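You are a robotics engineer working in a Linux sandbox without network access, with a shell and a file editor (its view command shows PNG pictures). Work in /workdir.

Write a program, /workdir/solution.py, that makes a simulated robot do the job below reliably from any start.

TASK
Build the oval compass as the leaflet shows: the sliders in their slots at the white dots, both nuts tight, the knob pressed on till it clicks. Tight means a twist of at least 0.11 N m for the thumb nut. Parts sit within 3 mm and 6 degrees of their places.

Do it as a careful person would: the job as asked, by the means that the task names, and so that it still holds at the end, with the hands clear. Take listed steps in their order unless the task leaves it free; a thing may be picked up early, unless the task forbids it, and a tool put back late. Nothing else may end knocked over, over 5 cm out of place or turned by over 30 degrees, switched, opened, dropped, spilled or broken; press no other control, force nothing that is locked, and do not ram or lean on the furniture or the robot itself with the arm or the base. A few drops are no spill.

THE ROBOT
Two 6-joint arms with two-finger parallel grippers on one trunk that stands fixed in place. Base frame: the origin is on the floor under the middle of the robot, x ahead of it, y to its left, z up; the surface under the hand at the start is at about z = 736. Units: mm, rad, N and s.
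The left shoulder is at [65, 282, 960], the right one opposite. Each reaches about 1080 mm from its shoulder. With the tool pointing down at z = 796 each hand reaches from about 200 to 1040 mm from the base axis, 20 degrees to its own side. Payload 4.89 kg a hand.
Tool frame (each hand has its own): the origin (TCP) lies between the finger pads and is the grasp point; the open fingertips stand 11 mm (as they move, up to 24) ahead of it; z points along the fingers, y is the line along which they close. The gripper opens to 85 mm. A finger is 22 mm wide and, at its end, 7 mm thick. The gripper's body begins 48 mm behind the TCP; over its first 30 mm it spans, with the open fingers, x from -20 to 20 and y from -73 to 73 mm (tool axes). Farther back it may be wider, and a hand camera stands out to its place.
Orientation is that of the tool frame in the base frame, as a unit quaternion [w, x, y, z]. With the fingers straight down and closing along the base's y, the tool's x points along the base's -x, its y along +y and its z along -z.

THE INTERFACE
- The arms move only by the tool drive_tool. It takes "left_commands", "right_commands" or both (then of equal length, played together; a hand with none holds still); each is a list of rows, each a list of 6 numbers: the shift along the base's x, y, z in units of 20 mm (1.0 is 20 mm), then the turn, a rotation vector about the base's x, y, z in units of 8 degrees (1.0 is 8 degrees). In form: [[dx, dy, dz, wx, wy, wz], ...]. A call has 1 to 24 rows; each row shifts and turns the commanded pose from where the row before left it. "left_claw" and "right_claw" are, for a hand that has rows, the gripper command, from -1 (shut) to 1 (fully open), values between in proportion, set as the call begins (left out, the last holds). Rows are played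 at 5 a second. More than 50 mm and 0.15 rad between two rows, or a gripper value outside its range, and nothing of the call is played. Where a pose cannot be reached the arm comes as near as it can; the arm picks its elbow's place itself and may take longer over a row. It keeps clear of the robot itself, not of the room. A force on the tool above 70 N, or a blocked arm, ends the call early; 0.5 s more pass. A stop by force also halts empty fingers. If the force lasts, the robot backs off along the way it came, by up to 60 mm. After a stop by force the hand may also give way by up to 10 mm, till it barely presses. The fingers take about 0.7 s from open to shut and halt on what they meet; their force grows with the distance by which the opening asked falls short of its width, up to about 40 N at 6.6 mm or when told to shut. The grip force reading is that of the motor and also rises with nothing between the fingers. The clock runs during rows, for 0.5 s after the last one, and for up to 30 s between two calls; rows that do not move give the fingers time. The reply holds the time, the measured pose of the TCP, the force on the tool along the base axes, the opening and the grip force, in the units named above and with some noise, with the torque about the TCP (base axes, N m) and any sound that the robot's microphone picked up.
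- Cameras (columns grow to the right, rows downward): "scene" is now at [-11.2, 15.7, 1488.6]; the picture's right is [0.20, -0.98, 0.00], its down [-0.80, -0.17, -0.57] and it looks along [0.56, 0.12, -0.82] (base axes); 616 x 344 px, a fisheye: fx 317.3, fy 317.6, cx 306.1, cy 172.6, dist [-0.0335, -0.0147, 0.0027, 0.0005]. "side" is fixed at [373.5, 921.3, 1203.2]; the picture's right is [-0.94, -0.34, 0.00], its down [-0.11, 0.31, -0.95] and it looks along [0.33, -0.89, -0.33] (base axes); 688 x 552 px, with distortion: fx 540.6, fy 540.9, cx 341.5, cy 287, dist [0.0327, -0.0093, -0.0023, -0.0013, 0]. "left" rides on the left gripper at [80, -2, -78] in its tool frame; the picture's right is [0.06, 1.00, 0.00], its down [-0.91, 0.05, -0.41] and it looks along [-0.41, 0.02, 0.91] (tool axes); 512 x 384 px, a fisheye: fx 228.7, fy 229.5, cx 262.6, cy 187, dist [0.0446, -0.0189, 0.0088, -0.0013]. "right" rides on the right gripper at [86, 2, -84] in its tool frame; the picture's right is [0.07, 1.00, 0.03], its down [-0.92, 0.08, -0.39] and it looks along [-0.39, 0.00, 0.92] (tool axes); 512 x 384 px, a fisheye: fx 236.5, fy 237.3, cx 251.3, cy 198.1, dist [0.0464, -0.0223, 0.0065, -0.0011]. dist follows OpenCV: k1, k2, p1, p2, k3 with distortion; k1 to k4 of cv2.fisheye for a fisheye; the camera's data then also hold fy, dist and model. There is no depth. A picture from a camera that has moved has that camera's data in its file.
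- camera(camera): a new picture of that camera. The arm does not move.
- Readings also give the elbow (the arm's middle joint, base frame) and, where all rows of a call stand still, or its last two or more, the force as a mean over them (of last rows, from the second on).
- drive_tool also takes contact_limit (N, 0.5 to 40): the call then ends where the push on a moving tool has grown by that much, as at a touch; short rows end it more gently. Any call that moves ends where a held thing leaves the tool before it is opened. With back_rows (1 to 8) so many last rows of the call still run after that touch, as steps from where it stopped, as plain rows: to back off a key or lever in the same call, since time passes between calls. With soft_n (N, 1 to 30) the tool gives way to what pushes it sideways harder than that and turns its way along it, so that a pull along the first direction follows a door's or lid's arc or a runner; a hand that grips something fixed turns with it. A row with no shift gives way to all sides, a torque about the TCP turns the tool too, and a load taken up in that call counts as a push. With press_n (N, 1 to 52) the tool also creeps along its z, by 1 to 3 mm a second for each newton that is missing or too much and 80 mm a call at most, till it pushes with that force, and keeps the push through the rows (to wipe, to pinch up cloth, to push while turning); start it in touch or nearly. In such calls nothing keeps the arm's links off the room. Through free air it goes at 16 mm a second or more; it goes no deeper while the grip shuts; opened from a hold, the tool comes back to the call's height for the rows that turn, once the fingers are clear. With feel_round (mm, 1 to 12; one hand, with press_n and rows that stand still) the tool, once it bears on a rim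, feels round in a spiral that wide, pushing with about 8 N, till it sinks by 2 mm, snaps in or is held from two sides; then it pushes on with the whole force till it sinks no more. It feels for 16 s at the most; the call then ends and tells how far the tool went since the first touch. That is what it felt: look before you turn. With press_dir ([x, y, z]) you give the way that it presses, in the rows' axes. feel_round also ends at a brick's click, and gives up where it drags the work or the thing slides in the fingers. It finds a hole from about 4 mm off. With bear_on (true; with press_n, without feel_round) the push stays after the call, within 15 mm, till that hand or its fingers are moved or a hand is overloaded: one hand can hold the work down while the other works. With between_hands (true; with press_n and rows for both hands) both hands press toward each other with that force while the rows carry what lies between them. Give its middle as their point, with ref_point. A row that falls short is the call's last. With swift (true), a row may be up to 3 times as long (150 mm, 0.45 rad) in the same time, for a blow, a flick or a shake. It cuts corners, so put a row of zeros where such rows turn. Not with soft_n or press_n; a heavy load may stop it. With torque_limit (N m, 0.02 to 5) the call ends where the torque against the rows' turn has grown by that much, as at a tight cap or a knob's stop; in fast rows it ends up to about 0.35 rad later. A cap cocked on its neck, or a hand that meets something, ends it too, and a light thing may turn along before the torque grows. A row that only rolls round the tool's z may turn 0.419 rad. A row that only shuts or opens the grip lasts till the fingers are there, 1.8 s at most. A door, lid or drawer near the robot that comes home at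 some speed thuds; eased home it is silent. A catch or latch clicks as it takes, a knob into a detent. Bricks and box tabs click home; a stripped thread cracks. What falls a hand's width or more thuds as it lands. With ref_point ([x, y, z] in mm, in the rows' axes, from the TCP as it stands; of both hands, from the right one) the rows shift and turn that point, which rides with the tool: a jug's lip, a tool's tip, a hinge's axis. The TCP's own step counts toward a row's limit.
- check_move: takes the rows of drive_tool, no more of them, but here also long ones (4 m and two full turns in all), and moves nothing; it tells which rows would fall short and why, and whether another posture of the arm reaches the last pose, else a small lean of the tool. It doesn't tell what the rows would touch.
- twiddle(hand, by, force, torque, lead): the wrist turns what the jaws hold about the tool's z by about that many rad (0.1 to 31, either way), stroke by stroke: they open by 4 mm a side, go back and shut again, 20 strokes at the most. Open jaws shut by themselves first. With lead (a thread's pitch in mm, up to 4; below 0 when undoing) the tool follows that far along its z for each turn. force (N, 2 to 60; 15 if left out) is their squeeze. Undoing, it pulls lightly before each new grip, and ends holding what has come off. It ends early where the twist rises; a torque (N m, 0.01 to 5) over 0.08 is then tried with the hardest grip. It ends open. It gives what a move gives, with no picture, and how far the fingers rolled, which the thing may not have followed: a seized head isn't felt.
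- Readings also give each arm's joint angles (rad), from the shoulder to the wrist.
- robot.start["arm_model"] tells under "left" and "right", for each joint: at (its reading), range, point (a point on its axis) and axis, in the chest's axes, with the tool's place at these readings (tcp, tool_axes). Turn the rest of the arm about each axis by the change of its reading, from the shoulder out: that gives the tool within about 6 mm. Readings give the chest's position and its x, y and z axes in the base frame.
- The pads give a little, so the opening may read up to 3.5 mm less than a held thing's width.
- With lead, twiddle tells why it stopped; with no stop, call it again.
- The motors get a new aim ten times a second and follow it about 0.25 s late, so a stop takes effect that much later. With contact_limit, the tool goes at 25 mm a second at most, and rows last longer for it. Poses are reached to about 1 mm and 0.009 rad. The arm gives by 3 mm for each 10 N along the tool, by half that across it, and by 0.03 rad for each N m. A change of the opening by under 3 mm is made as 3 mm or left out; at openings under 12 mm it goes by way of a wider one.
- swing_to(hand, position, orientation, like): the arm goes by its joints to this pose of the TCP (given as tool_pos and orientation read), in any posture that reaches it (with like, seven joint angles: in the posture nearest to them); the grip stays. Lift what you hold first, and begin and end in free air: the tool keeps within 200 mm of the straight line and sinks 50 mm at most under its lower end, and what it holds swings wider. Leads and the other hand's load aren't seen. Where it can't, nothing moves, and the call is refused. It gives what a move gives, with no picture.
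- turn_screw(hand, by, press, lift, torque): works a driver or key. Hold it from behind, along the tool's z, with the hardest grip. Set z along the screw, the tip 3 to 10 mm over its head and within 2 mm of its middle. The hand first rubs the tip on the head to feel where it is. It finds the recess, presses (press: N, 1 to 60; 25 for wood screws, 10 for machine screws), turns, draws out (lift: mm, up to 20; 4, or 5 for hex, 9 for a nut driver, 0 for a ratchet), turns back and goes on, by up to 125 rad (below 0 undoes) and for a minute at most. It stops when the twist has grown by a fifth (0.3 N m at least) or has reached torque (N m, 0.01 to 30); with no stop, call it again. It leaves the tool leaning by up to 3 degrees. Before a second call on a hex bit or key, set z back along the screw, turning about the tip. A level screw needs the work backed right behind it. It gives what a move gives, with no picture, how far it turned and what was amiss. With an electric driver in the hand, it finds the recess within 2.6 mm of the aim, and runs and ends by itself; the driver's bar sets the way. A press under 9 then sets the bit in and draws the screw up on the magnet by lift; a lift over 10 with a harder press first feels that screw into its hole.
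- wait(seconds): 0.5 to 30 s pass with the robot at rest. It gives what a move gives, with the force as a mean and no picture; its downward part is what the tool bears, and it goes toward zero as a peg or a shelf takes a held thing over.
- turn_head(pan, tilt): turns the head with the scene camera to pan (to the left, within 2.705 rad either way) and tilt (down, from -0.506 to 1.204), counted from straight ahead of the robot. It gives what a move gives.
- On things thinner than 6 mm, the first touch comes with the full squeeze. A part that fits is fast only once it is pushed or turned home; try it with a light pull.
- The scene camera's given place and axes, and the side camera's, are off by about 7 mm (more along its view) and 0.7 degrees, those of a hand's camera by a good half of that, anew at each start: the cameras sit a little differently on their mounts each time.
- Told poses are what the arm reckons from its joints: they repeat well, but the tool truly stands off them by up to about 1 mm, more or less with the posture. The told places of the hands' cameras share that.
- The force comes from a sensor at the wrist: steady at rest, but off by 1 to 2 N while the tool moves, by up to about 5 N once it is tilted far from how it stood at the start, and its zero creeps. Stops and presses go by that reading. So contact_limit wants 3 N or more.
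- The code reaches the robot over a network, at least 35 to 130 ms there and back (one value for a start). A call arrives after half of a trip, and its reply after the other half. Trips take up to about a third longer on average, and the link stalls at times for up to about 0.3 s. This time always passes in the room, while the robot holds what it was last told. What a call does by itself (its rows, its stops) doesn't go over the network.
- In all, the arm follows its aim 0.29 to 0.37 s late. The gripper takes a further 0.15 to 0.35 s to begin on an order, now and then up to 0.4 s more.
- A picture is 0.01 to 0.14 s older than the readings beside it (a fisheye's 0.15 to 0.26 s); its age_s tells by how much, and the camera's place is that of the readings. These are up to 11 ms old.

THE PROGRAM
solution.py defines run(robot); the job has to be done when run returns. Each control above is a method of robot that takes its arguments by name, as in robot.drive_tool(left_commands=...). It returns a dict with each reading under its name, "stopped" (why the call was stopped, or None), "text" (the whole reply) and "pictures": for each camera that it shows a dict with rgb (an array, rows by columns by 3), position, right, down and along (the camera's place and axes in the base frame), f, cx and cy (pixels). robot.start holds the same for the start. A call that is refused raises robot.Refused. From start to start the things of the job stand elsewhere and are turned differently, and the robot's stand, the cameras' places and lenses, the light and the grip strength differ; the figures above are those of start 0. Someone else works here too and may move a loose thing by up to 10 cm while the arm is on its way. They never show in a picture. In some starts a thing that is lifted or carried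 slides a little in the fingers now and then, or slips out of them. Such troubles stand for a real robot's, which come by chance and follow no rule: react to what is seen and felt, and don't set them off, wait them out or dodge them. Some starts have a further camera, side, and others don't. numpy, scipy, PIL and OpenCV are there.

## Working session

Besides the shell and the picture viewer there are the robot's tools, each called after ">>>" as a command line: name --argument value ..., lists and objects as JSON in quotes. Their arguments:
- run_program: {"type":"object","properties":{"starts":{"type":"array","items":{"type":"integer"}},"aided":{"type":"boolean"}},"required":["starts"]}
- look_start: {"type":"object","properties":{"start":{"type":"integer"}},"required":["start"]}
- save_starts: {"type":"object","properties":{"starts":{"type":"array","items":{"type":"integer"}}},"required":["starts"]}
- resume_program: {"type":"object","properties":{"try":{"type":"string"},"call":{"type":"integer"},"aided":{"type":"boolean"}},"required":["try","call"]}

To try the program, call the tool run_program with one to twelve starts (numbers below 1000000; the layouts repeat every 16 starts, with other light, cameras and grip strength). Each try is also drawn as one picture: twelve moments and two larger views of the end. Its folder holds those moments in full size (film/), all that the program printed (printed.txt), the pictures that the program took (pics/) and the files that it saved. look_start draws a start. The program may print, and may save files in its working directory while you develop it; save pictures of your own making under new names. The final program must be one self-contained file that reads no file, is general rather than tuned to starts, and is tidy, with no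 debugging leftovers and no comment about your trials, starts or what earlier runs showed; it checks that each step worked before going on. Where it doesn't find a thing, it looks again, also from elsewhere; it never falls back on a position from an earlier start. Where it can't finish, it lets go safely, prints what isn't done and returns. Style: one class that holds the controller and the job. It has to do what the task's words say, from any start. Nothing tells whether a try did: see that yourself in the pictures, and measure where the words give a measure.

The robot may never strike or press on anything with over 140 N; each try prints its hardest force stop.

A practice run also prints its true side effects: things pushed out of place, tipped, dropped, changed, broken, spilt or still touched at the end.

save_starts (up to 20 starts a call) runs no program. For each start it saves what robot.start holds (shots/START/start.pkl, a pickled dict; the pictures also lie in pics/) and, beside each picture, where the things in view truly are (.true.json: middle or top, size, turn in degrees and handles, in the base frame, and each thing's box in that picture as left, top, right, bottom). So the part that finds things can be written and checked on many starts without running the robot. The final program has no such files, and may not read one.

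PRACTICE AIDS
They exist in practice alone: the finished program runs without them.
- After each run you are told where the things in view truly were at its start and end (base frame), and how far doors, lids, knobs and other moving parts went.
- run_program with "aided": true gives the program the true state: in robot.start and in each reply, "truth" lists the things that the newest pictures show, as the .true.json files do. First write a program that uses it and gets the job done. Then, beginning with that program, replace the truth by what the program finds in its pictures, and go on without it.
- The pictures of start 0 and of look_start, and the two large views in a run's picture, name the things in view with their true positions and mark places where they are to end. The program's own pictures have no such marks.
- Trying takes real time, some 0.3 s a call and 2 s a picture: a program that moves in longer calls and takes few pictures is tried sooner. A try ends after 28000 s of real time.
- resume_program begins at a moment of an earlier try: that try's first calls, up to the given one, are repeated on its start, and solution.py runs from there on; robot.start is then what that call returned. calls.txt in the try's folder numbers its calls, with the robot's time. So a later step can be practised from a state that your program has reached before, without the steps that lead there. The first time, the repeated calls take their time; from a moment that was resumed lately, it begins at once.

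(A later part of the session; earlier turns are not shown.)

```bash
            return one.score + sum(max([other.score ** 3 for other in seen
                                        if length(other.place - one.place) < near], default=0) for seen in found)

        for part in (part for part in self.parts if part.kind == kind and not part.seated):
            free = [one for seen in found for one in seen if one.score > 0.4
                    and all(length((one.place - place)[:2]) > 24 for place in taken)]
            part.pose = max(free, key=support).pose if free else None
            taken += [self.middle(part)] if free else []

    def calibrate(self, hand):
        """Learns on the disc's dots how this hand's camera sits, and the height of the table."""
        self.use(hand)
        centre, views = self.middle(self.disc), []
        for i in range(9):
            attitude = turn(carry(turn(Z, 137 * i), X), 20) @ self.upright(centre, 0.5 * i - 2)
            ray = (0.22 * np.cos(2.1 * i) - 0.15, 0.4 * np.sin(2.1 * i), 1)
            views.append(self.look_at(centre, attitude, 180 + 20 * (i % 3), ray))
            found = sight_disc(views[-1])
            centre = found.place if found.score > 0.3 else centre
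        mount, dots, agreement = fit_mount(views)
        if len(dots) == 0 or agreement < 0.7:
            self.shift_assembly(shift((centre - self.disc.pose[:3, 3]) * (1, 1, 0)) @ self.disc.pose)
            raise RuntimeError("the views of the disc's dots do not agree")
        if len(dots) == len(DOTS):
            self.scale = np.sqrt(dots.var(0).sum() / DOTS.var(0).sum())
        self.mount[hand], self.dots_used[hand] = mount, len(dots)
        for other in HANDS:
            if other == hand or not self.dots_used[other]:
                self.table[other] = dots[:, 2].mean() - DISC_TOP * self.scale
        self.see_disc(self.settle(views[-1]))

    def fit(self, views, kind, pose, slack, **options):
        holes = [hole * self.scale for hole in HOLES.get(kind, ())]
        return fit_pose(views, self.bodies(kind)[:OUTLINED[kind]], pose, slack, holes, **options)

    def sight_part(self, view, part):
        """The patch near the part's last known place that looks most like it."""
        others = self.placed([other for other in self.parts if other.seated])
        place = self.middle(part)
        found = [one for one in sightings(view, part.kind, self.scale, others)
                 if one.score > 0.4 and length((one.place - place)[:2]) < 170]
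        return max(found, key=lambda one: one.score - length((one.place - place)[:2]) / 500, default=None)

    def examine(self, part):
        """Measures how a loose part lies, from aslant and from above. Tells whether it is there."""
        for side in (1, -1, 1):
            views, seen = [], []
            for slant, distance in ((0.5 * side, 215), (0, 175 if part is self.arm else 150)):
                place = self.middle(part)
                attitude = self.upright(place, 0.0)
                if part is self.arm:
                    across = wrap(heading(part.pose[:3, 0]) - heading(attitude[:3, 1]), 180)
                    attitude = turn(Z, across) @ attitude
                views.append(self.look_at(place, attitude @ spin(0.5 * slant * X), distance, (-0.05, -slant / 2, 1)))
                seen.append(self.sight_part(views[-1], part))
                part.pose = seen[-1].pose if seen[-1] else part.pose
            if not any(seen) and side < 0:
                break
            if all(seen) and self.measure(part, views, seen):
                self.chart(*views)
                return True
        return False

    def measure(self, part, views, seen):
        """Tries each way in which the part may lie against the views; keeps the one that fits best."""
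        lift = meeting_point([v.pose[:3, 3] for v in views], [one.place for one in seen]) - seen[-1].place
        half_turn = shift(seen[-1].place) @ turn(Z, 180) @ shift(-seen[-1].place)
        guesses = seen[-1].guesses + [half_turn @ pose for pose in seen[-1].guesses
                                      if part is self.arm or abs(pose[2, 2]) < 0.9]
        hidden = self.placed([other for other in self.parts if other.seated])
        fits = []
        for guess in guesses:
            bonus = 0.05 * (guess[2, 2] > 0.9)
            pose, match = self.fit(views, part.kind, guess, (6, 6, 0.1, 0, 0, 12), hidden=hidden)
            fits.append((match + bonus, pose))
            if part is self.arm or lift[2] > 2.5:
                pose, match = self.fit(views, part.kind, shift(lift) @ guess, (6, 6, 6, 15, 15, 12),
                                       hidden=hidden, reaches=(9, 6, 4, 3, 2, 2))
                fits.append((match + bonus - 0.08, pose))
        match, pose = max(fits, key=lambda entry: entry[0])
        part.pose = pose if match > 0.45 else part.pose
        return match > 0.45

    def shift_assembly(self, disc_pose):
        motion = disc_pose @ inv(self.disc.pose)
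        for part in self.parts:
            if part.seated or part is self.disc:
                part.pose = motion @ part.pose

    def see_disc(self, view):
        """Measures the disc's place on its rim, and its heading on the dots while they show."""
        found = sight_disc(view)
        if found.score < 0.2:
            return False
        self.shift_assembly(shift(found.place - self.disc.pose[:3, 3]) @ self.disc.pose)
        pose, match = self.fit([view], "disc", self.disc.pose, (5, 5, 0, 0, 0, 0),
                               hidden=self.placed([self.held, self.arm]))
        dots = at_height(view, sight_dots(view, pose[:3, 3]), DISC_TOP * self.scale)
        self.shift_assembly(pose if self.arm.seated else fit_dots(pose, dots, self.scale))
        return match > 0.4

    def see_slider(self, view, slider):
        """Measures a slider in its slot, on its neck and stud."""
        bodies, hidden = self.bodies("slider")[1:], self.placed([self.held])
        tries = [slider.pose @ shift(x, 0, 0) for x in range(-40, 41, 2)]
        neck = block([(12, 2), (6, 2)], NECK_TOP, NECK_TOP) * self.scale
        guess = max(tries, key=lambda pose: sample(view.masks["light"][0], project(view, carry(pose, neck))).mean()
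                    - 1e-3 * length(pose[:3, 3] - slider.pose[:3, 3]))
        slider.pose, match = fit_pose([view], bodies, guess, (5, 0.5, 0, 0, 0, 1), hidden=hidden, pivot=guess)
        return match > 0.45

    def see_arm(self, view):
        """Measures the arm on its studs, and with it the parts that it carries and links."""
        swings = np.array([resized(swung(angle), self.scale) for angle in range(-36, 54, 3)])
        tries = (self.disc.pose @ np.array([turn(Z, a) for a in range(0, 360, 3)]))[:, None] @ swings
        tries = tries.reshape(-1, 4, 4)
        marks = np.array([(x, y, ARM_TOP) for x in range(-56, 100, 8) for y in (-14, -8, 8, 14)])
        signs = np.where((np.abs(marks[:, 1]) < 11) & (marks[:, 0] < 84), 1.0, -1.0)
        places = self.scale * marks @ tries[:, :3, :3].transpose(0, 2, 1) + tries[:, None, :3, 3]
        guess = tries[np.argmax(sample(view.masks["warm"][0], project(view, places)) @ signs)]
        riders = [part for part in self.parts[4:] if part.seated]
        motion = guess @ inv(self.arm.pose)
        hidden = [carry(motion, body) for body in self.placed(riders)] + self.placed([self.held])
        holes = [] if self.pencil.seated else [HOLES["arm"][-1] * self.scale]
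        pose, match = fit_pose([view], self.bodies("arm"), guess, (6, 6, 0, 0, 0, 6), holes, hidden, (9, 5, 3, 2))
        if match < 0.45:
            return False
        for part in riders:
            part.pose = pose @ inv(self.arm.pose) @ part.pose
        self.arm.pose = pose
        first, second = (self.on(self.arm, shift(x, 0, 0))[:3, 3] - self.disc.pose[:3, 3] for x in STUD_HOLES)
        self.disc.pose = shift(self.disc.pose[:3, 3]) @ turn(Z, heading(np.cross(Z, first) + second))
        for slider, seat, spoke in zip(self.sliders, SLIDER_SEATS, (first, second)):
            slider.pose = self.on(self.disc, seat) @ shift(length(spoke[:2]) - length(seat[:2, 3]) * self.scale, 0, 0)
        return True

    def inspect(self, place, attitude=None):
        """Looks down on a place on the disc and measures what has been built so far."""
        for attempt in range(4):
            point = self.on(self.disc, place)[:3, 3]
            view = self.look_at(point, self.upright(point, 0.0) if attitude is None else attitude, 165 + 25 * attempt)
            if not self.see_disc(view):
                if attempt == 1 and not self.held:
                    self.survey()
            elif length(self.on(self.disc, place)[:3, 3] - point) < 20:
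                if not self.arm.seated or self.see_arm(view):
                    return view
        raise RuntimeError("the compass does not look as it should")

    def slider_errors(self):
        """How far each slider stands from its dots."""
        return [length((slider.pose - self.on(self.disc, seat))[:2, 3]) if slider.seated else np.inf
                for slider, seat in zip(self.sliders, SLIDER_SEATS)]

    # ------------------------------------------------------------ picking and placing

    def grips(self, part):
        """Every way to take the part as it lies, with the tool's pose in the part's frame."""
        poses = [part.pose @ turn(Z, twist) for twist in range(0, 180, SYMMETRY[part.kind])]
        if part is self.arm and abs(part.pose[2, 1]) > 0.2:
            cant = part.pose[2, 1]
            poses = [raised(part.pose @ spin(-np.arcsin(cant) * X), -11 * self.scale * abs(cant))]
        found = []
        for pose, hold, lean in itertools.product(poses, HOLDS[part.kind], LEANS):
            tips = shift(hold.point * self.scale) @ turn(Z, hold.angle) @ turn(Y, lean) @ DOWN
            rest = np.eye(4) if abs(lean) < 80 else resized(RESTS[part.kind][:2][-1], self.scale)
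            frames = (pose @ tips, rest @ tips)
            if any(frame[2, 2] > -0.3 or abs(frame[2, 1]) > 0.4 for frame in frames):
                continue
            width = hold.width * self.scale
            floors = (1.2, max(hold.floor * self.scale, 1.0) if abs(lean) < 80 else 1.0)
            depth = min(hold.depth, *((frame[2, 3] - floor - np.abs(frame[2, :2]) @ (11, width / 2 + 12))
                                      / -frame[2, 2] for frame, floor in zip(frames, floors)))
            if depth + 11 * abs(np.sin(np.radians(lean))) > 2:
                found.append(SimpleNamespace(
                    pose=pose, tool=tips @ shift(0, 0, depth - tip_length(width)), lean=abs(lean), rest=rest,
                    width=width, gap=width + hold.play,
                    cost=hold.cost + 0.5 * (hold.depth - depth) + 40 * abs(frames[0][2, 1])
                    + 10 * (lean != 0) + 0.15 * abs(lean) + 60 * (abs(lean) > 80)
                    + 60 * (abs(lean) > 80 and abs(pose[2, 2]) < 0.5)))
        return found

    def effort(self, hand, poses, gap, heights):
        """What speaks against each of these tool poses; infinite where it is out of reach."""
        points = hand_points(gap)
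        lowest = (poses[:, 2, :3] @ points[points[:, 2] < 0].T).min(1) + poses[:, 2, 3]
        costs = crowding(heights, poses, points) + 1.5 * roll_of(hand, poses) ** 2
        return np.where(in_reach(hand, poses) & (lowest > 8), costs, np.inf)

    def free_spot(self, hand, part, grip):
        """The best pose in which to put the part down on the table from this grip, and its cost."""
        if grip.lean < 80:
            rests = [turn(Z, yaw) for yaw in range(0, 360, 30)]
        else:
            rests = [turn(Z, 180 + yaw - heading(grip.rest[:3, 2])) @ grip.rest for yaw in (-30, 0, 30)]
        poses = (SPOTS[:, None] @ np.array(rests)).reshape(-1, 4, 4)
        poses = poses[in_reach(hand, poses @ grip.tool)]
        if len(poses) == 0:
            return None, np.inf
        heights = self.obstacles(part)
        if part is self.disc:
            costs = self.work_place_costs(poses)
        else:
            ground = np.diag([1, 1, 0, 1]) @ poses
            costs = crowding(heights, ground, self.filling(part.kind)[::3], (15, 30, 50))
            costs += 0.03 * length((poses - self.disc.pose)[:, :2, 3]) + 0.05 * np.maximum(poses[:, 0, 3] - 650, 0)
        costs += 0.01 * length((poses - part.pose)[:, :2, 3])
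        best = np.argsort(costs)[:200]
        costs = costs[best] + self.effort(hand, poses[best] @ grip.tool, grip.gap, heights)
        return poses[best[costs.argmin()]], costs.min()

    def work_place_costs(self, poses):
        """What speaks against building on a disc at each of these poses: both hands must reach all
        of it, and there must be room round it, round the arm's end and for the circling camera."""
        heights = self.obstacles(self.disc)
        end = carry(ARM_SEAT, circle(20, 0, PENCIL_HOLE, 6)) * (1, 1, 0)
        ground = np.vstack([circle(r, 0, count=r // 4) for r in (20, 50, 85)] + [end]) * self.scale
        costs = crowding(heights, poses, np.vstack([ground, circle(150, 100, count=24)]), (15, 30, 50))
        for hand, corner in itertools.product(HANDS, np.vstack([circle(80, 0, count=4), end[:1]])):
            tools = np.tile(DOWN, (len(poses), 1, 1))
            tools[:, :, 3] = poses @ np.r_[corner * self.scale + 60 * Z, 1]
            costs += 1000 * ~in_reach(hand, tools)
        return costs

    def choose_grip(self, part, hands, seat=None):
        """The best hand and grip. The grip is `direct` if it can take the part to its seat at once."""
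        grips, heights, choices = self.grips(part), self.obstacles(part), []
        for hand in hands if grips else ():
            costs = self.effort(hand, np.array([g.pose @ g.tool for g in grips]), grips[0].gap, heights)
            costs += 3 * (hand != self.hand) + self.chance.uniform(0, 8 * part.misses, len(grips))
            choices += [(cost + grip.cost, hand, grip) for cost, grip in zip(costs, grips) if cost < np.inf]
        for _, hand, grip in sorted(choices, key=lambda choice: choice[0])[:25]:
            grip.direct = seat is not None and (
                grip.lean < 80 if part is self.pencil else grip.lean == 0 and part.pose[2, 2] > 0.997)
            _, cost = self.seating(hand, part, grip, seat) if grip.direct else self.free_spot(hand, part, grip)
            if cost < np.inf:
                return hand, grip
        part.pose = None
        raise RuntimeError(f"no hand can take the {part.kind} as it lies")

    def seating(self, hand, part, grip, seat):
        """The best of the poses in which the part fills its seat, and its cost."""
        poses = seat @ np.array([turn(Z, twist) for twist in range(0, 360, SYMMETRY[part.kind])])
        heights = self.obstacles(part, self.disc, self.arm, *self.sliders)
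        costs = self.effort(hand, poses @ grip.tool, grip.gap, heights)
        return poses[costs.argmin()], costs.min()

    def find(self, part, seat=None):
        """Measures the part with the hand that suits it best; returns that hand's best grip."""
        for _ in range(4):
            if part.pose is None:
                self.survey()
            if part.pose is None:
                self.look_alikes.clear()
                continue
            hand, _ = self.choose_grip(part, HANDS, seat)
            if not self.dots_used[hand]:
                self.calibrate(hand)
            self.use(hand)
            if part is self.disc:
                self.chart(self.inspect(np.eye(4)))
            elif not self.examine(part):
                self.look_alikes.append((part.kind, self.middle(part)))
                part.pose = None
                continue
            hand, grip = self.choose_grip(part, HANDS, seat)
            if hand == self.hand:
                return grip
        raise RuntimeError(f"the {part.kind} is not to be found")

    def grasp(self, part, grip):
        """Comes down round the part and closes on it."""
        pose = grip.pose @ grip.tool
        top = np.vstack(self.placed([part]))[:, 2].max()
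        above = raised(pose, max(top + 12 - carry(pose, 24 * Z)[2], 22))
        self.travel(above, grip.gap)
        self.align(above)
        part.misses += 1
        if self.probe(pose, 3.0) > 3.5:
            raise RuntimeError(f"the fingers met something on their way to the {part.kind}")
        self.drive([STILL] * 2, gap=0)
        if not -3.5 < self.reading("finger_gap") - grip.width < 4:
            raise RuntimeError(f"the jaws did not close on the {part.kind}")
        part.misses = 0
        slip = (inv(pose) @ self.pose())[:3, 3]
        grip.tool = grip.tool @ shift(slip * (1, 0, 1))

    def pick(self, part, grip):
        self.grasp(part, grip)
        self.held, self.grip = part, grip
        self.rise(32 if part is self.pencil else 16, step=6.0)

    def let_go(self, play=10.0):
        """Opens the jaws a little and draws the hand up, clear of the part."""
        tall, self.held = self.held is self.pencil, None
        self.drive([STILL] * 2, gap=self.reading("finger_gap") + play)
        self.rise(55 if tall else 30)

    def put_down(self):
        """Sets what the hand holds on a free spot of the table, upright if the grip allows it."""
        part, grip = self.held, self.grip
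        spot, _ = self.free_spot(self.hand, part, grip)
        self.travel(raised(spot @ grip.tool, 16))
        self.probe(raised(spot @ grip.tool, -6))
        self.let_go(grip.gap - grip.width)
        part.pose = spot

    def fetch(self, part, seat):
        """Takes the part in a grip that can seat it, by way of the table where it has to."""
        for _ in range(5):
            grip = self.find(part, seat)
            self.pick(part, grip)
            if grip.direct:
                return
            self.put_down()
        raise RuntimeError(f"the {part.kind} does not come to stand where it can be taken")

    def present(self, part, seat_of, viewpoint):
        """Fetches the part and measures both it and the compass anew. `seat_of` gives the part's
        seat by the newest measures. Returns the tool's pose that has the part in it."""
        self.fetch(part, seat_of())
        seat, _ = self.seating(self.hand, part, self.grip, seat_of())
        twist = inv(seat_of()) @ seat
        view = self.inspect(viewpoint, seat @ self.grip.tool)
        self.see_held(view)
        return view, lambda: seat_of() @ twist @ self.grip.tool

    def see_held(self, view):
        pass

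    def insert(self, seat, depth):
        """Lowers the held part from `depth` over its seat into it; tries a little aside if it
        lands on a rim."""
        for aside in ((0, 0), (1.3, 0), (-1.3, 0), (0, 1.3), (0, -1.3)):
            aim = shift(carry(turn(Z, heading(seat[:3, 1]) - 90), np.r_[aside, 0])) @ seat
            self.travel(raised(aim, depth + 8))
            self.align(raised(aim, depth + 4))
            if self.probe(raised(aim, -3), 1.5) < 3 + min(depth / 2, 6):
                return
        raise RuntimeError(f"the {self.held.kind} does not go into its place")

    # ------------------------------------------------------------ the leaflet's steps

    def lay_out_disc(self):
        if not any(self.dots_used.values()):
            self.survey()
        for _ in range(4):
            grip = self.find(self.arm)
            clearance = length((carry(self.arm.pose, self.filling("arm")) - self.disc.pose[:3, 3])[:, :2]).min()
            if clearance > DISC_RADIUS * self.scale + 8:
                break
            self.pick(self.arm, grip)
            self.put_down()
        if self.work_place_costs(self.disc.pose[None])[0] > 25:
            self.pick(self.disc, self.find(self.disc))
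            self.put_down()
            self.dots_used = {hand: min(count, 1) for hand, count in self.dots_used.items()}
        for hand in sorted(HANDS, key=lambda other: other != self.hand):
            if self.dots_used[hand] < len(DOTS):
                self.calibrate(hand)

    def fit_slider(self, index):
        slider, place = self.sliders[index], SLIDER_SEATS[index]
        if not slider.seated:
            entry = place @ shift(SLOT_ENTRY - length(place[:2, 3]), 0, 0)
            _, aim = self.present(slider, lambda: self.on(self.disc, entry), shift(10, -10, DISC_TOP))
            self.insert(aim(), 8 * self.scale)
            self.held = None
            self.drive([STILL] * 2, gap=14)
            self.drive([STILL] * 2, gap=0)
            self.probe(shift((self.on(self.disc, place) - self.on(self.disc, entry))[:3, 3]) @ self.pose(), 3.0)
            self.let_go()
            slider.pose, slider.seated = self.on(self.disc, place), True
        for _ in range(3):
            if not self.see_slider(self.inspect(place @ shift(-12, 0, 0)), slider):
                slider.seated = False
                raise RuntimeError("the slider is not in its slot")
            if self.slider_errors()[index] < 0.8:
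                return
            self.nudge(slider, self.on(self.disc, place), shift(0, 0, 12), 6, 90)
        raise RuntimeError("the slider does not stay at its dots")

    def nudge(self, part, pose, tips, width, angle):
        """Takes a built-in part with the fingertips at this place on it and slides it to a pose."""
        tools = np.array([resized(tips, self.scale) @ turn(Z, angle + half) @ DOWN @ shift(0, 0, -24.3)
                          for half in (0, 180)])
        tool = tools[np.abs(roll_of(self.hand, pose @ tools)).argmin()]
        grip = SimpleNamespace(pose=part.pose, tool=tool, width=width * self.scale, gap=width + 10)
        self.grasp(part, grip)
        self.probe(pose @ inv(part.pose) @ self.pose())
        self.let_go()
        part.pose = pose

    def fit_arm(self):
        def seat():
            first, second = (self.on(slider, shift(0, 0, NECK_TOP))[:3, 3] for slider in self.sliders)
            return (shift((first + second) / 2) @ turn(Z, heading(second - first))
                    @ shift(-np.mean(STUD_HOLES) * self.scale, 0, 0))

        if not self.arm.seated:
            view, aim = self.present(self.arm, seat, shift(10, -15, DISC_TOP))
            self.insert(aim(), (STUD_TOP - NECK_TOP) * self.scale)
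            self.let_go()
            self.arm.pose, self.arm.seated = seat(), True
        self.true_up()

    def true_up(self):
        """Checks that the sliders stand at their dots, and swings the arm till they do."""
        for _ in range(4):
            view = self.inspect(ARM_SEAT @ shift(-10, 0, ARM_TOP))
            if max(self.slider_errors()) < 1.3:
                return view
            tips, width = (shift(PIN, 0, 15), 18) if self.knob.seated else (shift(PIN, 0, 9), 6)
            self.nudge(self.arm, self.on(self.disc, ARM_SEAT), tips, width, 0)
        raise RuntimeError("the sliders do not stay at their dots")

    def fit_nut(self, index):
        nut, place = self.nuts[index], shift(STUD_HOLES[index], 0, ARM_TOP + THREAD_LENGTH)
        if not nut.seated:
            _, aim = self.present(nut, lambda: self.on(self.arm, place), ARM_SEAT @ place)
            self.insert(aim(), (STUD_TOP - NECK_TOP - ARM_TOP - THREAD_LENGTH) * self.scale)
            self.held, nut.seated, nut.turned, nut.tight = None, True, 0.0, False
            nut.pose = shift(nut.pose[:2, 3], self.on(self.arm, place)[2, 3])
        elif not nut.tight:
            self.inspect(ARM_SEAT @ place)
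            self.travel(self.upright(self.middle(nut) + 45 * Z, 0.0), 34)
            self.probe(raised(self.pose(), -22))
        if not nut.tight:
            self.run_down(nut)
            self.let_go(8)
        self.true_up()

    def roll(self, angle, step=0.4):
        """Rows that roll the tool about its own z."""
        count = int(np.ceil(abs(angle) / step))
        return [[0, 0, 0, 0, 0, -np.degrees(angle / count) / 8]] * count if count else []

    def take_nut(self, nut, roll):
        """Opens round the nut, rolls the wrist back to this angle and centres it on the nut."""
        self.unload()
        self.drive([STILL] + self.roll(roll - self.reading("joint angles")[-1]), gap=24.6 * self.scale + 8)
        sunk = min(nut.turned / (2 * np.pi) * THREAD_PITCH, THREAD_LENGTH * self.scale)
        aim = self.upright(nut.pose[:3, 3] + (5.5 + tip_length(25) - sunk) * Z, roll)
        self.align(aim)

    def run_down(self, nut):
        """Screws the nut down stroke by stroke. A push on it keeps the disc from turning along."""
        width = 24.6 * self.scale
        for _ in range(12):
            self.take_nut(nut, -2.8)
            stopped = self.drive([STILL] + self.roll(5.6), gap=width - 3.5, press_n=8, torque_limit=0.1)
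            nut.turned += self.reading("joint angles")[-1] + 2.8
            if self.reading("finger_gap") < width - 2.5:
                raise RuntimeError("the jaws did not close on the nut")
            if stopped and self.tighten(nut):
                if nut.turned < 0.6 * 2 * np.pi * THREAD_LENGTH / THREAD_PITCH:
                    raise RuntimeError("the nut binds before it is down")
                nut.tight = True
                return
        raise RuntimeError("the nut does not get tight")

    def tighten(self, nut):
        """Turns on in small steps; tells whether the twist at the wrist got high enough."""
        self.take_nut(nut, -1.0)
        self.drive([STILL] * 5, gap=0, press_n=15)
        slack = self.reading("moment")[2]
        for _ in range(20):
            self.drive(self.roll(0.035))
            if self.reading("moment")[2] - max(slack, 0) > TIGHT_TWIST:
                self.unload()
                return True
        return False

    def fit_knob(self):
        place = shift(PIN, 0, ARM_TOP)
        if not self.knob.seated:
            _, aim = self.present(self.knob, lambda: self.on(self.arm, place), ARM_SEAT @ place)
            self.insert(aim(), (PIN_TOP - ARM_TOP) * self.scale)
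            self.let_go()
            self.knob.pose, self.knob.seated, self.knob.clicked = self.on(self.arm, place), True, False
        if not self.knob.clicked:
            self.inspect(ARM_SEAT @ place)
            top = self.upright(self.on(self.knob, shift(0, 0, KNOB_TOP))[:3, 3] + tip_length(0) * Z, 0.0)
            self.travel(raised(top, 14), 0)
            self.align(raised(top, 8))
            if not 0.5 < self.probe(raised(top, -4), 1.5) < 9:
                raise RuntimeError("the knob is not on its pin")
            for force in (20, 30, 40, 52):
                self.drive([STILL] * 6, press_n=force)
                self.knob.clicked = any(sound in str(self.state.get("heard")) for sound in ("snap", "click"))
                if self.knob.clicked:
                    break
            self.unload()
            self.rise(25)
            if not self.knob.clicked:
                raise RuntimeError("the knob did not click")
        self.true_up()

    def fit_pencil(self):
        place = shift(PENCIL_HOLE, 0, ARM_TOP - COLLAR_FOOT)
        if not self.pencil.seated:
            _, aim = self.present(self.pencil, lambda: self.on(self.arm, place), ARM_SEAT @ shift(40, 0, ARM_TOP))
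            self.insert(aim(), COLLAR_FOOT * self.scale)
            self.let_go()
            self.pencil.pose, self.pencil.seated = self.on(self.arm, place), True
        self.true_up()

    # ------------------------------------------------------------ the job

    def recover(self):
        """Leaves the hand empty and clear of the work."""
        if self.held:
            self.rise(25)
            self.put_down()
        else:
            self.let_go()

    def attempt(self, name, step, *arguments):
        for tries in range(TRIES + 1):
            try:
                if tries:
                    self.recover()
                if tries < TRIES:
                    step(*arguments)
                    return True
            except (RuntimeError, self.robot.Refused) as trouble:
                print(f"{name}: {trouble}")
        return False

    def build(self):
        steps = [("disc", self.lay_out_disc), ("first slider", self.fit_slider, 0),
                 ("second slider", self.fit_slider, 1), ("arm", self.fit_arm),
                 ("first nut", self.fit_nut, 0), ("second nut", self.fit_nut, 1),
                 ("knob", self.fit_knob), ("pencil", self.fit_pencil)]
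        self.use(HANDS[1])
        while steps and self.attempt(*steps[0]):
            del steps[0]
        self.park()
        print("Not done: " + ", ".join(step[0] for step in steps) if steps else "The compass is built.")


def run(robot):
    CompassBuilder(robot).build()
EOF
python - <<'EOF'
s=open('/workdir/src/a_geometry.py').read()
s=s.replace('from types import','import itertools\nfrom types import')
s=s.replace('''ARM_SEAT = (shift(0, -40, SLOT_FLOOR + NECK_TOP) @ turn(Z, heading((30, 40)))
            @ shift(-STUD_HOLES[0], 0, 0))
''','''

def swung(degrees):
    """The arm's pose on the disc when it is swung by this much from where the leaflet has it."""
    bearing = heading((30, 40)) - degrees
    return (shift(0, -50 * np.sin(np.radians(bearing)), SLOT_FLOOR + NECK_TOP) @ turn(Z, bearing)
            @ shift(-STUD_HOLES[0], 0, 0))


ARM_SEAT = swung(0)
''')
open('/workdir/src/a_geometry.py','w').write(s)
c=open('/workdir/src/c_search.py').read()
i=c.index('def disc_heading');j=c.index('def fit_mount')
c=c[:i]+'''def fit_dots(pose, dots, scale):
    """The disc's pose, near this one, at which its dots lie at these places. It stays as it is
    where fewer than two of them fit."""
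    places = np.r_[(dots - pose[:3, 3])[:, :2] @ (1, 1j), 0]
    pattern = np.r_[DOTS[:, :2] @ (scale, 1j * scale), 0]
    misses = np.abs(np.exp(1j * np.radians(np.arange(360)))[:, None, None] * pattern - places[:, None])
    best = misses[np.minimum(misses.min(2), 5).sum(1).argmin()]
    fits = best.min(1) < 2
    if fits.sum() < 3:
        return pose
    places, pattern = places[fits], pattern[best.argmin(1)][fits]
    angle = np.angle(np.sum((places - places.mean()) * (pattern - pattern.mean()).conj()))
    centre = places.mean() - np.exp(1j * angle) * pattern.mean()
    return shift(pose[:3, 3] + (centre.real, centre.imag, 0)) @ spin(angle * Z)


'''+c[j:]
open('/workdir/src/c_search.py','w').write(c)
EOF
cat > src/z_debug.py <<'EOF'


import pickle, time, traceback, gzip
NAMES={'disc':'slotted disc','slider':'stud slider','arm':'drawing arm','nut':'thumb nut','knob':'guide knob','pencil':'collared pencil'}
def fmt(x):
    if isinstance(x,SimpleNamespace):
        if hasattr(x,'kind'): return x.kind
        if hasattr(x,'lean'): return f"grip(lean {x.lean} cost {x.cost:.1f} direct {getattr(x,'direct',None)} at {carry(x.tool,24*Z).round(1)})"
        if hasattr(x,'score'): return f"sight({x.score:.2f} {x.place.round()})"
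        if hasattr(x,'rgb'): return f"v{x.n}"
        return 'ns'
    if isinstance(x,np.ndarray):
        if x.shape==(4,4): return f"<{x[:3,3].round(1)} h{heading(x[:3,0]):.1f} t{angle_between(x[:3,2],Z):.1f}>"
        return str(x.round(1)) if x.size<8 else 'arr'
    if isinstance(x,(tuple,list)): return '('+', '.join(map(fmt,x))+')' if len(x)<7 else f'[{len(x)}]'
    if isinstance(x,float): return f'{x:.2f}'
    return 'fn' if callable(x) else str(x)
class Spy:
    def __init__(s,r): s.r=r; s.start=r.start; s.Refused=r.Refused; s.n=0; s.truth=[]
    def __getattr__(s,k):
        def f(**kw):
            out=getattr(s.r,k)(**kw); s.n+=1
            if k=='camera': s.truth=out.get('truth') or []; s.pic=out['pictures'][kw['camera']]
            return out
        return f
class Debug(CompassBuilder):
    depth=0; nv=0; logf=None
    def log(s,*a):
        if Debug.logf is None: Debug.logf=open('log.txt','w')
        print(f"{s.robot.n:3d} {s.state['time']:5.0f}",' '*s.depth,*a,file=Debug.logf,flush=True)
    def versus(s,part):
        if part.pose is None: return f'{part.kind} None'
        c=np.vstack(s.bodies(part.kind)); lo=c.min(0)*(1,1,0); m=carry(part.pose,(lo+c.max(0))/2)+s.table[s.hand]*Z
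        ts=[t for t in s.robot.truth if t['name']==NAMES[part.kind]]
        if not ts: return f'{part.kind} {fmt(part.pose)}'
        t=min(ts,key=lambda t:length(m-t['centre']))
        return f"{part.kind} {fmt(part.pose)} ERR {(m-t['centre']).round(1)} true yaw {t['yaw']} tilt {t['tilt']}"
    def snap(s):
        v=super().snap(); v.n=Debug.nv; Debug.nv+=1
        pic=dict(s.robot.pic); pic['rgb']=cv2.imencode('.png',np.asarray(pic['rgb'],np.uint8))[1]
        pickle.dump(dict(pic=pic,hand=s.hand,state={k:x for k,x in s.state.items() if k!='pictures'},truth=s.robot.truth,call=s.robot.n,
            me={k:(x.astype(np.uint8) if k=='heights' else x) for k,x in vars(s).items() if k not in('robot','state','depth')}),gzip.open(f'v{v.n:03d}.pkl','wb',1))
        s.log(f'snap v{v.n}',s.hand,fmt(s.pose())); return v
    def drive(s,rows,gap=None,**k):
        try: return super().drive(rows,gap,**k)
        finally:
            if k or s.state['stopped'] or s.state.get('heard') or gap==0: s.log('drive',len(rows),gap and round(gap,1),k,fmt(s.pose()),'F',s.reading('ft_force'),'M',s.reading('moment')[2],'gap',s.reading('finger_gap'),(s.state['stopped'] or '')[:70],s.state.get('heard') or '')
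def spy(name,after=None):
    def f(s,*a,**k):
        s.depth+=1
        try: out=getattr(CompassBuilder,name)(s,*a,**k)
        except RuntimeError as e:
            s.depth-=1; s.log(name,fmt(a),'RAISED',e); raise
        s.depth-=1; s.log(name,fmt(a),'->',fmt(out),after(s,*a) if after else ''); return out
    setattr(Debug,name,f)
for n in 'choose_grip probe insert put_down nudge tighten true_up lay_out_disc fit_slider fit_arm fit_nut fit_knob fit_pencil sight_part recover grasp'.split(): spy(n)
spy('fit'); spy('align',lambda s,p:f'off {s.off_by(p):.2f}')
spy('measure',lambda s,p,*a:s.versus(p)); spy('see_disc',lambda s,v:s.versus(s.disc))
spy('see_slider',lambda s,v,p:s.versus(p)+fmt(s.slider_errors())); spy('see_arm',lambda s,v:s.versus(s.arm)+fmt(s.slider_errors()))
spy('see_held',lambda s,*v:s.versus(s.held))
spy('calibrate',lambda s,h:f"{s.mount[h][:3,3].round(2)} {(cv2.Rodrigues(s.mount[h][:3,:3])[0].ravel()*100).round(2)} table {s.table[h]:.2f} k {s.scale:.4f} dots {s.dots_used[h]}")
spy('survey',lambda s:'\n      '+'\n      '.join(s.versus(p) for p in s.parts))
def run(robot):
    t=time.time(); b=Debug(Spy(robot))
    try: b.build()
    finally: print('views',Debug.nv,'real',round(time.time()-t),'cpu',round(time.process_time()))
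EOF
cat > mk.sh <<'EOF'
#!/bin/bash
cd /workdir
if [ "$1" = final ]; then cat src/[a-y]_*.py > solution.py; else cat src/[a-z]_*.py > solution.py; fi
python -c "import ast;ast.parse(open('/workdir/solution.py').read())" && python -c "import runpy;runpy.run_path('/workdir/solution.py')" && wc -l solution.py
EOF
chmod +x mk.sh; ./mk.sh
```

```text
1499 solution.py
```

>>> run_program --starts '[14]' --aided true

```text
start 14: the program ran to its end; ended at 730 s after 384 calls; force stops 0; side effects: none; picture: runs/019_start14/film.png
truly, at the start (base frame, mm): slotted disc middle [583.0, 26.0, 754.0], turned -14.0 degrees; stud slider middle [664.0, -72.0, 760.0], turned 120.0 degrees; stud slider middle [718.0, -104.0, 760.0], turned 63.0 degrees; drawing arm middle [877.0, -10.0, 754.0], turned -1.0 degrees; collared pencil middle [915.0, -150.0, 798.0], turned -62.0 degrees; thumb nut middle [789.0, -124.0, 753.0], turned 100.0 degrees; thumb nut middle [633.0, -126.0, 753.0], turned 60.0 degrees; guide knob middle [735.0, 25.0, 758.0], turned -68.0 degrees; set case middle [654.0, -465.0, 751.0], turned -100.0 degrees; set case middle [649.0, -576.0, 751.0], turned -85.0 degrees; case lid middle [870.0, -508.0, 753.0], turned -81.0 degrees; arm rest middle [803.0, 228.0, 755.0], turned -108.0 degrees; stem cap middle [713.0, 425.0, 773.0], turned -125.0 degrees; stem cap middle [676.0, 450.0, 773.0], turned -125.0 degrees; stem cap middle [733.0, 455.0, 773.0], turned -125.0 degrees; stem cap middle [697.0, 480.0, 773.0], turned -125.0 degrees
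truly, at the end (base frame, mm): slotted disc middle [582.0, 26.0, 754.0], turned -12.0 degrees; stud slider middle [611.0, 19.0, 768.0], turned 166.0 degrees; stud slider middle [573.0, -14.0, 768.0], turned 78.0 degrees; drawing arm middle [627.0, 34.0, 770.0], turned 41.0 degrees; collared pencil middle [738.0, 145.0, 753.0], turned 104.0 degrees; thumb nut middle [611.0, 19.0, 775.0], turned -130.0 degrees; thumb nut middle [573.0, -14.0, 775.0], turned -162.0 degrees; guide knob middle [640.0, 46.0, 780.0], turned -16.0 degrees; stem cap middle [676.0, 450.0, 773.0], turned -125.0 degrees; set case middle [654.0, -465.0, 751.0], turned -100.0 degrees; stem cap middle [697.0, 480.0, 773.0], turned -125.0 degrees; stem cap middle [713.0, 425.0, 773.0], turned -125.0 degrees; stem cap middle [733.0, 455.0, 773.0], turned -125.0 degrees; peg block middle [715.0, 467.0, 758.0], turned -125.0 degrees; stem cap middle [718.0, 509.0, 773.0], turned -125.0 degrees; set case middle [649.0, -576.0, 751.0], turned -85.0 degrees
disc: no hand can take the arm as it lies
first nut: no hand can take the nut as it lies
first nut: no hand can take the nut as it lies
The compass is built.
views 84 real 528 cpu 23
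```

```bash
cd /workdir; grep -v " snap \| fit (\| align \| probe " runs/019_start14/log.txt | cut -c1-190 | head -75
```

```text
 36    50     see_disc (v16) -> True disc <[582.6  25.5   0. ] h-14.2 t0.0> ERR [-0.4 -0.5 -1. ] true yaw -14.0 tilt 0
 36    50    calibrate (left) -> None [ 2.76 -2.6   4.66] [-0.01 -0.2   0.22] table 745.04 k 0.9968 dots 4
 36    50   survey () -> None 
      disc <[582.6  25.5   0. ] h-14.2 t0.0> ERR [-0.4 -0.5 -1. ] true yaw -14.0 tilt 0
      slider <[ 709.9 -102.6   -0. ] h61.5 t0.0> ERR [-8.1  1.4 -0.8] true yaw 63.0 tilt 0
      slider <[661.6 -72.4   0. ] h125.0 t0.0> ERR [-2.4 -0.4 -0.8] true yaw 120.0 tilt 0
      arm <[877.7 -11.9   0. ] h179.3 t0.0> ERR [ 0.7 -1.9 -0.5] true yaw -1.0 tilt 0
      nut <[ 784.4 -117.7   14. ] h-123.1 t180.0> ERR [-4.6  6.3 -1. ] true yaw 100.0 tilt 0
      nut <[ 631.2 -119.9   14. ] h-122.7 t180.0> ERR [-1.8  6.1 -1. ] true yaw 60.0 tilt 0
      knob <[726.9  28.   23.9] h-118.0 t180.0> ERR [-8.1  3.  -1. ] true yaw -68.0 tilt 0
      pencil <[ 916.4 -153.5   14.5] h162.1 t0.0> ERR [ 1.4 -3.5 -0.6] true yaw -62.0 tilt 0
 36    50   choose_grip (arm, (left, right), None) -> (left, grip(lean 0 cost 5.7 direct False at [34.9  0.   1.3])) 
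 38    56   sight_part (v17, arm) -> sight(0.89 [876.  -9.   8.]) 
 40    58   sight_part (v18, arm) -> sight(0.89 [875.  -9.   8.]) 
 40    58   measure (arm, (v17, v18), (sight(0.89 [876.  -9.   8.]), sight(0.89 [875.  -9.   8.]))) -> True arm <[876.2 -12.4  -0.9] h-0.9 t8.5> ERR [-0.8 -1.1 -1.5] true yaw -1.0 tilt 0
 40    58   choose_grip (arm, (left, right), None) RAISED no hand can take the arm as it lies
 40    58  lay_out_disc () RAISED no hand can take the arm as it lies
 42    63  recover () -> None 
 59    88   survey () -> None 
      disc <[581.9  26.    0. ] h-14.2 t0.0> ERR [-1.1  0.  -1. ] true yaw -14.0 tilt 0
      slider <[710.6 -96.1   0. ] h-124.4 t0.0> ERR [-7.4  7.9 -0.8] true yaw 63.0 tilt 0
      slider <[663.4 -63.3  -0. ] h117.9 t0.0> ERR [-0.6  8.7 -0.8] true yaw 120.0 tilt 0
      arm <[876.9 -14.3  -0. ] h178.5 t0.0> ERR [-0.1 -4.3 -0.5] true yaw -1.0 tilt 0
      nut <[ 783.2 -117.3   14. ] h-112.4 t180.0> ERR [-5.8  6.7 -1. ] true yaw 100.0 tilt 0
      nut <[ 632.1 -118.2   14. ] h-132.0 t180.0> ERR [-0.9  7.8 -1. ] true yaw 60.0 tilt 0
      knob <[735.1  33.7  23.9] h-126.3 t180.0> ERR [ 0.1  8.7 -1. ] true yaw -68.0 tilt 0
      pencil <[ 917.4 -154.2   14.5] h145.1 t0.0> ERR [ 2.4 -4.2 -0.6] true yaw -62.0 tilt 0
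 59    88   choose_grip (arm, (left, right), None) -> (right, grip(lean 0 cost 3.9 direct False at [19.9  0.   1.3])) 
 77   119    see_disc (v35) -> True disc <[583.5  25.7  -0. ] h-14.1 t0.0> ERR [ 0.5 -0.3  0.2] true yaw -14.0 tilt 0
 77   119   calibrate (right) -> None [-0.97  2.84  9.41] [-0.23  0.17 -0.82] table 746.22 k 0.9957 dots 4
 79   125   sight_part (v36, arm) -> sight(0.86 [876. -13.   8.]) 
 81   127   sight_part (v37, arm) -> sight(0.87 [875. -13.   8.]) 
 81   127   measure (arm, (v36, v37), (sight(0.86 [876. -13.   8.]), sight(0.87 [875. -13.   8.]))) -> True arm <[877.1 -10.7   0. ] h-0.9 t0.0> ERR [ 0.1 -0.7  0.7] true yaw -1.0 tilt 0
 81   127   choose_grip (arm, (left, right), None) -> (right, grip(lean 0 cost 2.0 direct False at [-24.9   0.    1.3])) 
 81   127  lay_out_disc () -> None 
 81   127   choose_grip (slider, (left, right), <[566.1 -43.3   8. ] h-104.1 t0.0>) -> (right, grip(lean 0 cost 0.0 direct True at [ 0.   0.  11.8])) 
 83   131   sight_part (v38, slider) -> sight(0.90 [ 718. -105.   14.]) 
 85   133   sight_part (v39, slider) -> sight(0.96 [ 719. -104.   14.]) 
 85   133   measure (slider, (v38, v39), (sight(0.90 [ 718. -105.   14.]), sight(0.96 [ 719. -104.   14.]))) -> True slider <[ 718.7 -104.    -0. ] h63.6 t0.0> ERR [ 0.7 -0.   0.4] true yaw 
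 85   133   choose_grip (slider, (left, right), <[566.1 -43.3   8. ] h-104.1 t0.0>) -> (right, grip(lean 0 cost 0.0 direct True at [ 0.   0.  11.8])) 
 87   140     drive 11 None {'contact_limit': 4} <[ 718.6 -103.4   35.3] h-116.4 t179.9> F [0.6, 0.6, 0.3] M 0.0 gap 18.2  
 88   141    drive 2 0 {} <[ 718.5 -103.4   35.2] h-116.4 t179.6> F [0.2, 0.3, 0.1] M 0.0 gap 5.7  
 88   141   grasp (slider, grip(lean 0 cost 0.0 direct True at [ 0.5  0.  11.2])) -> None 
 91   147   see_disc (v40) -> True disc <[583.7  25.6   0. ] h-14.2 t0.0> ERR [ 0.7 -0.4  0.2] true yaw -14.0 tilt 0
 91   147   see_held (v40) -> None slider <[602.1  78.8  65.1] h75.8 t0.2> ERR [ 0.1 -0.2  0.5] true yaw 75.0 tilt 0
 96   158     drive 12 None {'contact_limit': 4} <[566.4 -42.7  43.4] h-104.2 t179.6> F [0.2, 0.8, 0.6] M 0.01 gap 5.7 stopped in row 12 (right hand): the force on the tool changed by as mu 
 96   158   insert (<[566.4 -43.   43.1] h-104.2 t180.0>, 7.97) -> None 
 98   161   drive 2 0 {} <[566.4 -42.8  43.4] h-104.2 t179.6> F [0.2, 0.5, 0.1] M 0.0 gap 5.7  
 99   164    drive 12 None {'contact_limit': 4} <[574.7 -11.4  43.3] h-104.2 t179.6> F [-0.1, 0.0, -0.3] M -0.01 gap 5.7  
103   170   see_disc (v41) -> True disc <[583.5  25.6  -0. ] h-14.0 t0.0> ERR [ 0.5 -0.4  0.2] true yaw -14.0 tilt 0
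103   170   see_slider (v41, slider) -> True slider <[574.5 -12.    8. ] h-104.1 t0.0> ERR [-0.5  0.   0.4] true yaw 75.0 tilt 0(1.22, inf)
108   181      drive 11 None {'contact_limit': 4} <[575.  -11.9  44.4] h165.9 t179.7> F [0.0, 0.7, 0.0] M 0.03 gap 16.0  
109   183     drive 2 0 {} <[575.  -11.8  44.4] h165.9 t179.7> F [0.1, 0.5, 0.0] M 0.02 gap 5.7  
109   183    grasp (slider, ns) -> None 
110   184     drive 2 None {'contact_limit': 4} <[574.2 -12.8  44.3] h165.9 t179.7> F [0.2, 1.0, -0.1] M 0.01 gap 5.7  
112   187   nudge (slider, <[573.9 -13.    8. ] h-104.0 t0.0>, <[ 0.  0. 12.] h0.0 t0.0>, 6, 90) -> None 
114   190   see_disc (v42) -> True disc <[583.9  25.6  -0. ] h-14.0 t0.0> ERR [ 0.9 -0.4  0.2] true yaw -14.0 tilt 0
114   190   see_slider (v42, slider) -> True slider <[574.2 -12.8   8. ] h-103.9 t0.0> ERR [0.2 0.2 0.4] true yaw 76.0 tilt 0(0.23, inf)
114   190  fit_slider (0) -> None 
114   190   choose_grip (slider, (left, right), <[652.9   8.3   8. ] h-14.0 t0.0>) -> (right, grip(lean 0 cost 0.0 direct True at [ 0.   0.  11.8])) 
116   191   sight_part (v43, slider) -> sight(0.91 [665. -73.  14.]) 
118   193   sight_part (v44, slider) -> sight(0.96 [664. -72.  14.]) 
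118   193   measure (slider, (v43, v44), (sight(0.91 [665. -73.  14.]), sight(0.96 [664. -72.  14.]))) -> True slider <[664.3 -72.3  -0. ] h120.2 t0.0> ERR [ 0.3 -0.3  0.4] true yaw 120.0 ti
118   193   choose_grip (slider, (left, right), <[652.9   8.3   8. ] h-14.0 t0.0>) -> (right, grip(lean 0 cost 0.0 direct True at [ 0.   0.  11.8])) 
123   206     drive 11 None {'contact_limit': 4} <[664.2 -72.7  35.2] h120.3 t179.7> F [0.1, 0.7, 0.0] M 0.02 gap 17.9  
124   207    drive 2 0 {} <[664.2 -72.7  35.2] h120.3 t179.7> F [0.0, 0.5, 0.0] M 0.01 gap 5.7  
124   207   grasp (slider, grip(lean 0 cost 0.0 direct True at [-0.3  0.  11.2])) -> None 
127   212   see_disc (v45) -> True disc <[583.7  25.9  -0. ] h-14.0 t0.0> ERR [ 0.7 -0.1  0.2] true yaw -14.0 tilt 0
127   212   see_held (v45) -> None slider <[655.7   2.6  64.4] h166.0 t0.1> ERR [-0.3 -0.4  0.8] true yaw 166.0 tilt 0
130   219     drive 12 None {'contact_limit': 4} <[652.9   8.5  43.2] h165.9 t179.9> F [-0.1, 0.4, 1.2] M 0.01 gap 5.7 stopped in row 11 (right hand): the force on the tool changed by as mu 
130   219   insert (<[653.1   8.6  43.1] h166.0 t180.0>, 7.97) -> None 
132   222   drive 2 0 {} <[652.9   8.4  43.2] h165.9 t179.6> F [0.2, 0.6, 0.5] M 0.03 gap 5.7  
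133   226    drive 15 None {'contact_limit': 4} <[612.6  17.9  43.5] h165.9 t179.6> F [0.2, 0.7, 0.2] M 0.01 gap 5.7  
137   231   see_disc (v46) -> True disc <[583.7  25.5   0. ] h-14.0 t0.0> ERR [ 0.7 -0.5  0.2] true yaw -14.0 tilt 0
137   231   see_slider (v46, slider) -> True slider <[612.   18.1   8. ] h-14.2 t0.0> ERR [-0.   0.1  0.4] true yaw 166.0 tilt 0(0.23, 0.71)
```

```bash
cd /workdir && tail -32 runs/019_start14/log.txt | cut -c1-190
```

```text
360   676    see_arm (v79) -> True arm <[626.9  34.3  16.4] h41.6 t0.0> ERR [-1.1 -0.7 -0.1] true yaw 42.0 tilt 1(0.09, 0.45)
360   676   true_up () -> v79 
360   676  fit_knob () -> None 
360   676   choose_grip (pencil, (left, right), <[680.9  82.3   1.5] h41.6 t0.0>) -> (right, grip(lean 12 cost 11.9 direct True at [-1.8  0.  36.5])) 
363   685   snap v80 right <[935.8 -71.  194.2] h-172.0 t157.6>
363   685   sight_part (v80, pencil) -> sight(0.78 [ 917. -152.   63.]) 
365   687   snap v81 right <[ 955.4 -147.   193.9] h-171.4 t163.9>
365   687   sight_part (v81, pencil) -> sight(0.65 [ 916. -151.   63.]) 
365   687    fit ((v80, v81), pencil, <[ 916.5 -150.8   14.4] h-157.4 t0.0>, (6, 6, 0.10, 0, 0, 12)) -> (<[ 915.3 -150.9   14.4] h-161.0 t0.0>, 0.82) 
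365   687    fit ((v80, v81), pencil, <[ 915.6 -151.1   17.3] h-157.4 t0.0>, (6, 6, 6, 15, 15, 12)) -> (<[ 915.8 -151.1   12.1] h-158.8 t0.5>, 0.92) 
365   687   measure (pencil, (v80, v81), (sight(0.78 [ 917. -152.   63.]), sight(0.65 [ 916. -151.   63.]))) -> True pencil <[ 915.8 -151.1   12.1] h-158.8 t0.5> ERR [ 0.5 -1.1 -1.9] true ya
365   687   choose_grip (pencil, (left, right), <[680.9  82.3   1.5] h41.6 t0.0>) -> (right, grip(lean 0 cost 0.0 direct True at [ 0.   0.  36.2])) 
369   695    align (<[ 915.3 -151.1  123.8] h171.2 t179.5>) -> None off 0.81
370   699     drive 19 None {'contact_limit': 4} <[ 915.7 -150.5   71.4] h171.6 t179.6> F [0.7, 0.7, -0.2] M 0.03 gap 18.6  
370   699    probe (<[ 915.3 -151.1   72.3] h171.2 t179.5>, 3.00) -> 1.12 
371   701    drive 2 0 {} <[ 915.7 -150.5   71.9] h171.6 t179.6> F [1.0, 0.3, 1.4] M 0.02 gap 6.5  
371   701   grasp (pencil, grip(lean 0 cost 0.0 direct True at [ 0.3  0.  35.8])) -> None 
374   708   snap v82 right <[715.8  93.7 106.5] h-153.5 t179.7>
374   708    fit ((v82), disc, <[581.6  25.7   0. ] h-12.0 t0.0>, (5, 5, 0, 0, 0, 0)) -> (<[581.9  25.6   0. ] h-12.0 t0.0>, 1.00) 
374   708   see_disc (v82) -> True disc <[581.9  25.6   0. ] h-12.0 t0.0> ERR [-0.1 -0.4  0.2] true yaw -12.0 tilt 0
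374   708   see_arm (v82) -> True arm <[639.3  45.   16.4] h41.5 t0.0> ERR [11.3 10.   1.1] true yaw 42.0 tilt 1(11.28, 10.95)
374   708   see_held (v82) -> None pencil <[715.7  93.8  46.7] h26.5 t0.3> ERR [ 0.6  0.7 -2.3] true yaw -32.0 tilt 0
378   715    align (<[693.7  93.   86.2] h-153.5 t180.0>) -> None off 0.85
379   720     drive 20 None {'contact_limit': 4} <[694.   92.6  59.2] h-153.5 t179.8> F [0.6, 0.5, -0.2] M 0.03 gap 6.5  
379   720    probe (<[693.7  93.   58.3] h-153.5 t180.0>, 1.50) -> 1.01 
379   720   insert (<[693.7  93.   61.3] h-153.5 t180.0>, 20.91) -> None 
383   725    snap v83 right <[672.3  75.  121.8] h-151.5 t179.8>
383   725     fit ((v83), disc, <[581.6  25.8   0. ] h6.5 t0.0>, (5, 5, 0, 0, 0, 0)) -> (<[581.8  25.8  -0. ] h6.5 t0.0>, 1.00) 
383   725    see_disc (v83) -> True disc <[581.8  25.8  -0. ] h6.5 t0.0> ERR [-0.2 -0.2  0.2] true yaw -12.0 tilt 0
383   725    see_arm (v83) -> True arm <[626.3  33.8  16.4] h41.4 t0.0> ERR [-0.7 -0.2  1.1] true yaw 41.0 tilt 1(1.04, 1.29)
383   725   true_up () -> v83 
383   725  fit_pencil () -> None 
```

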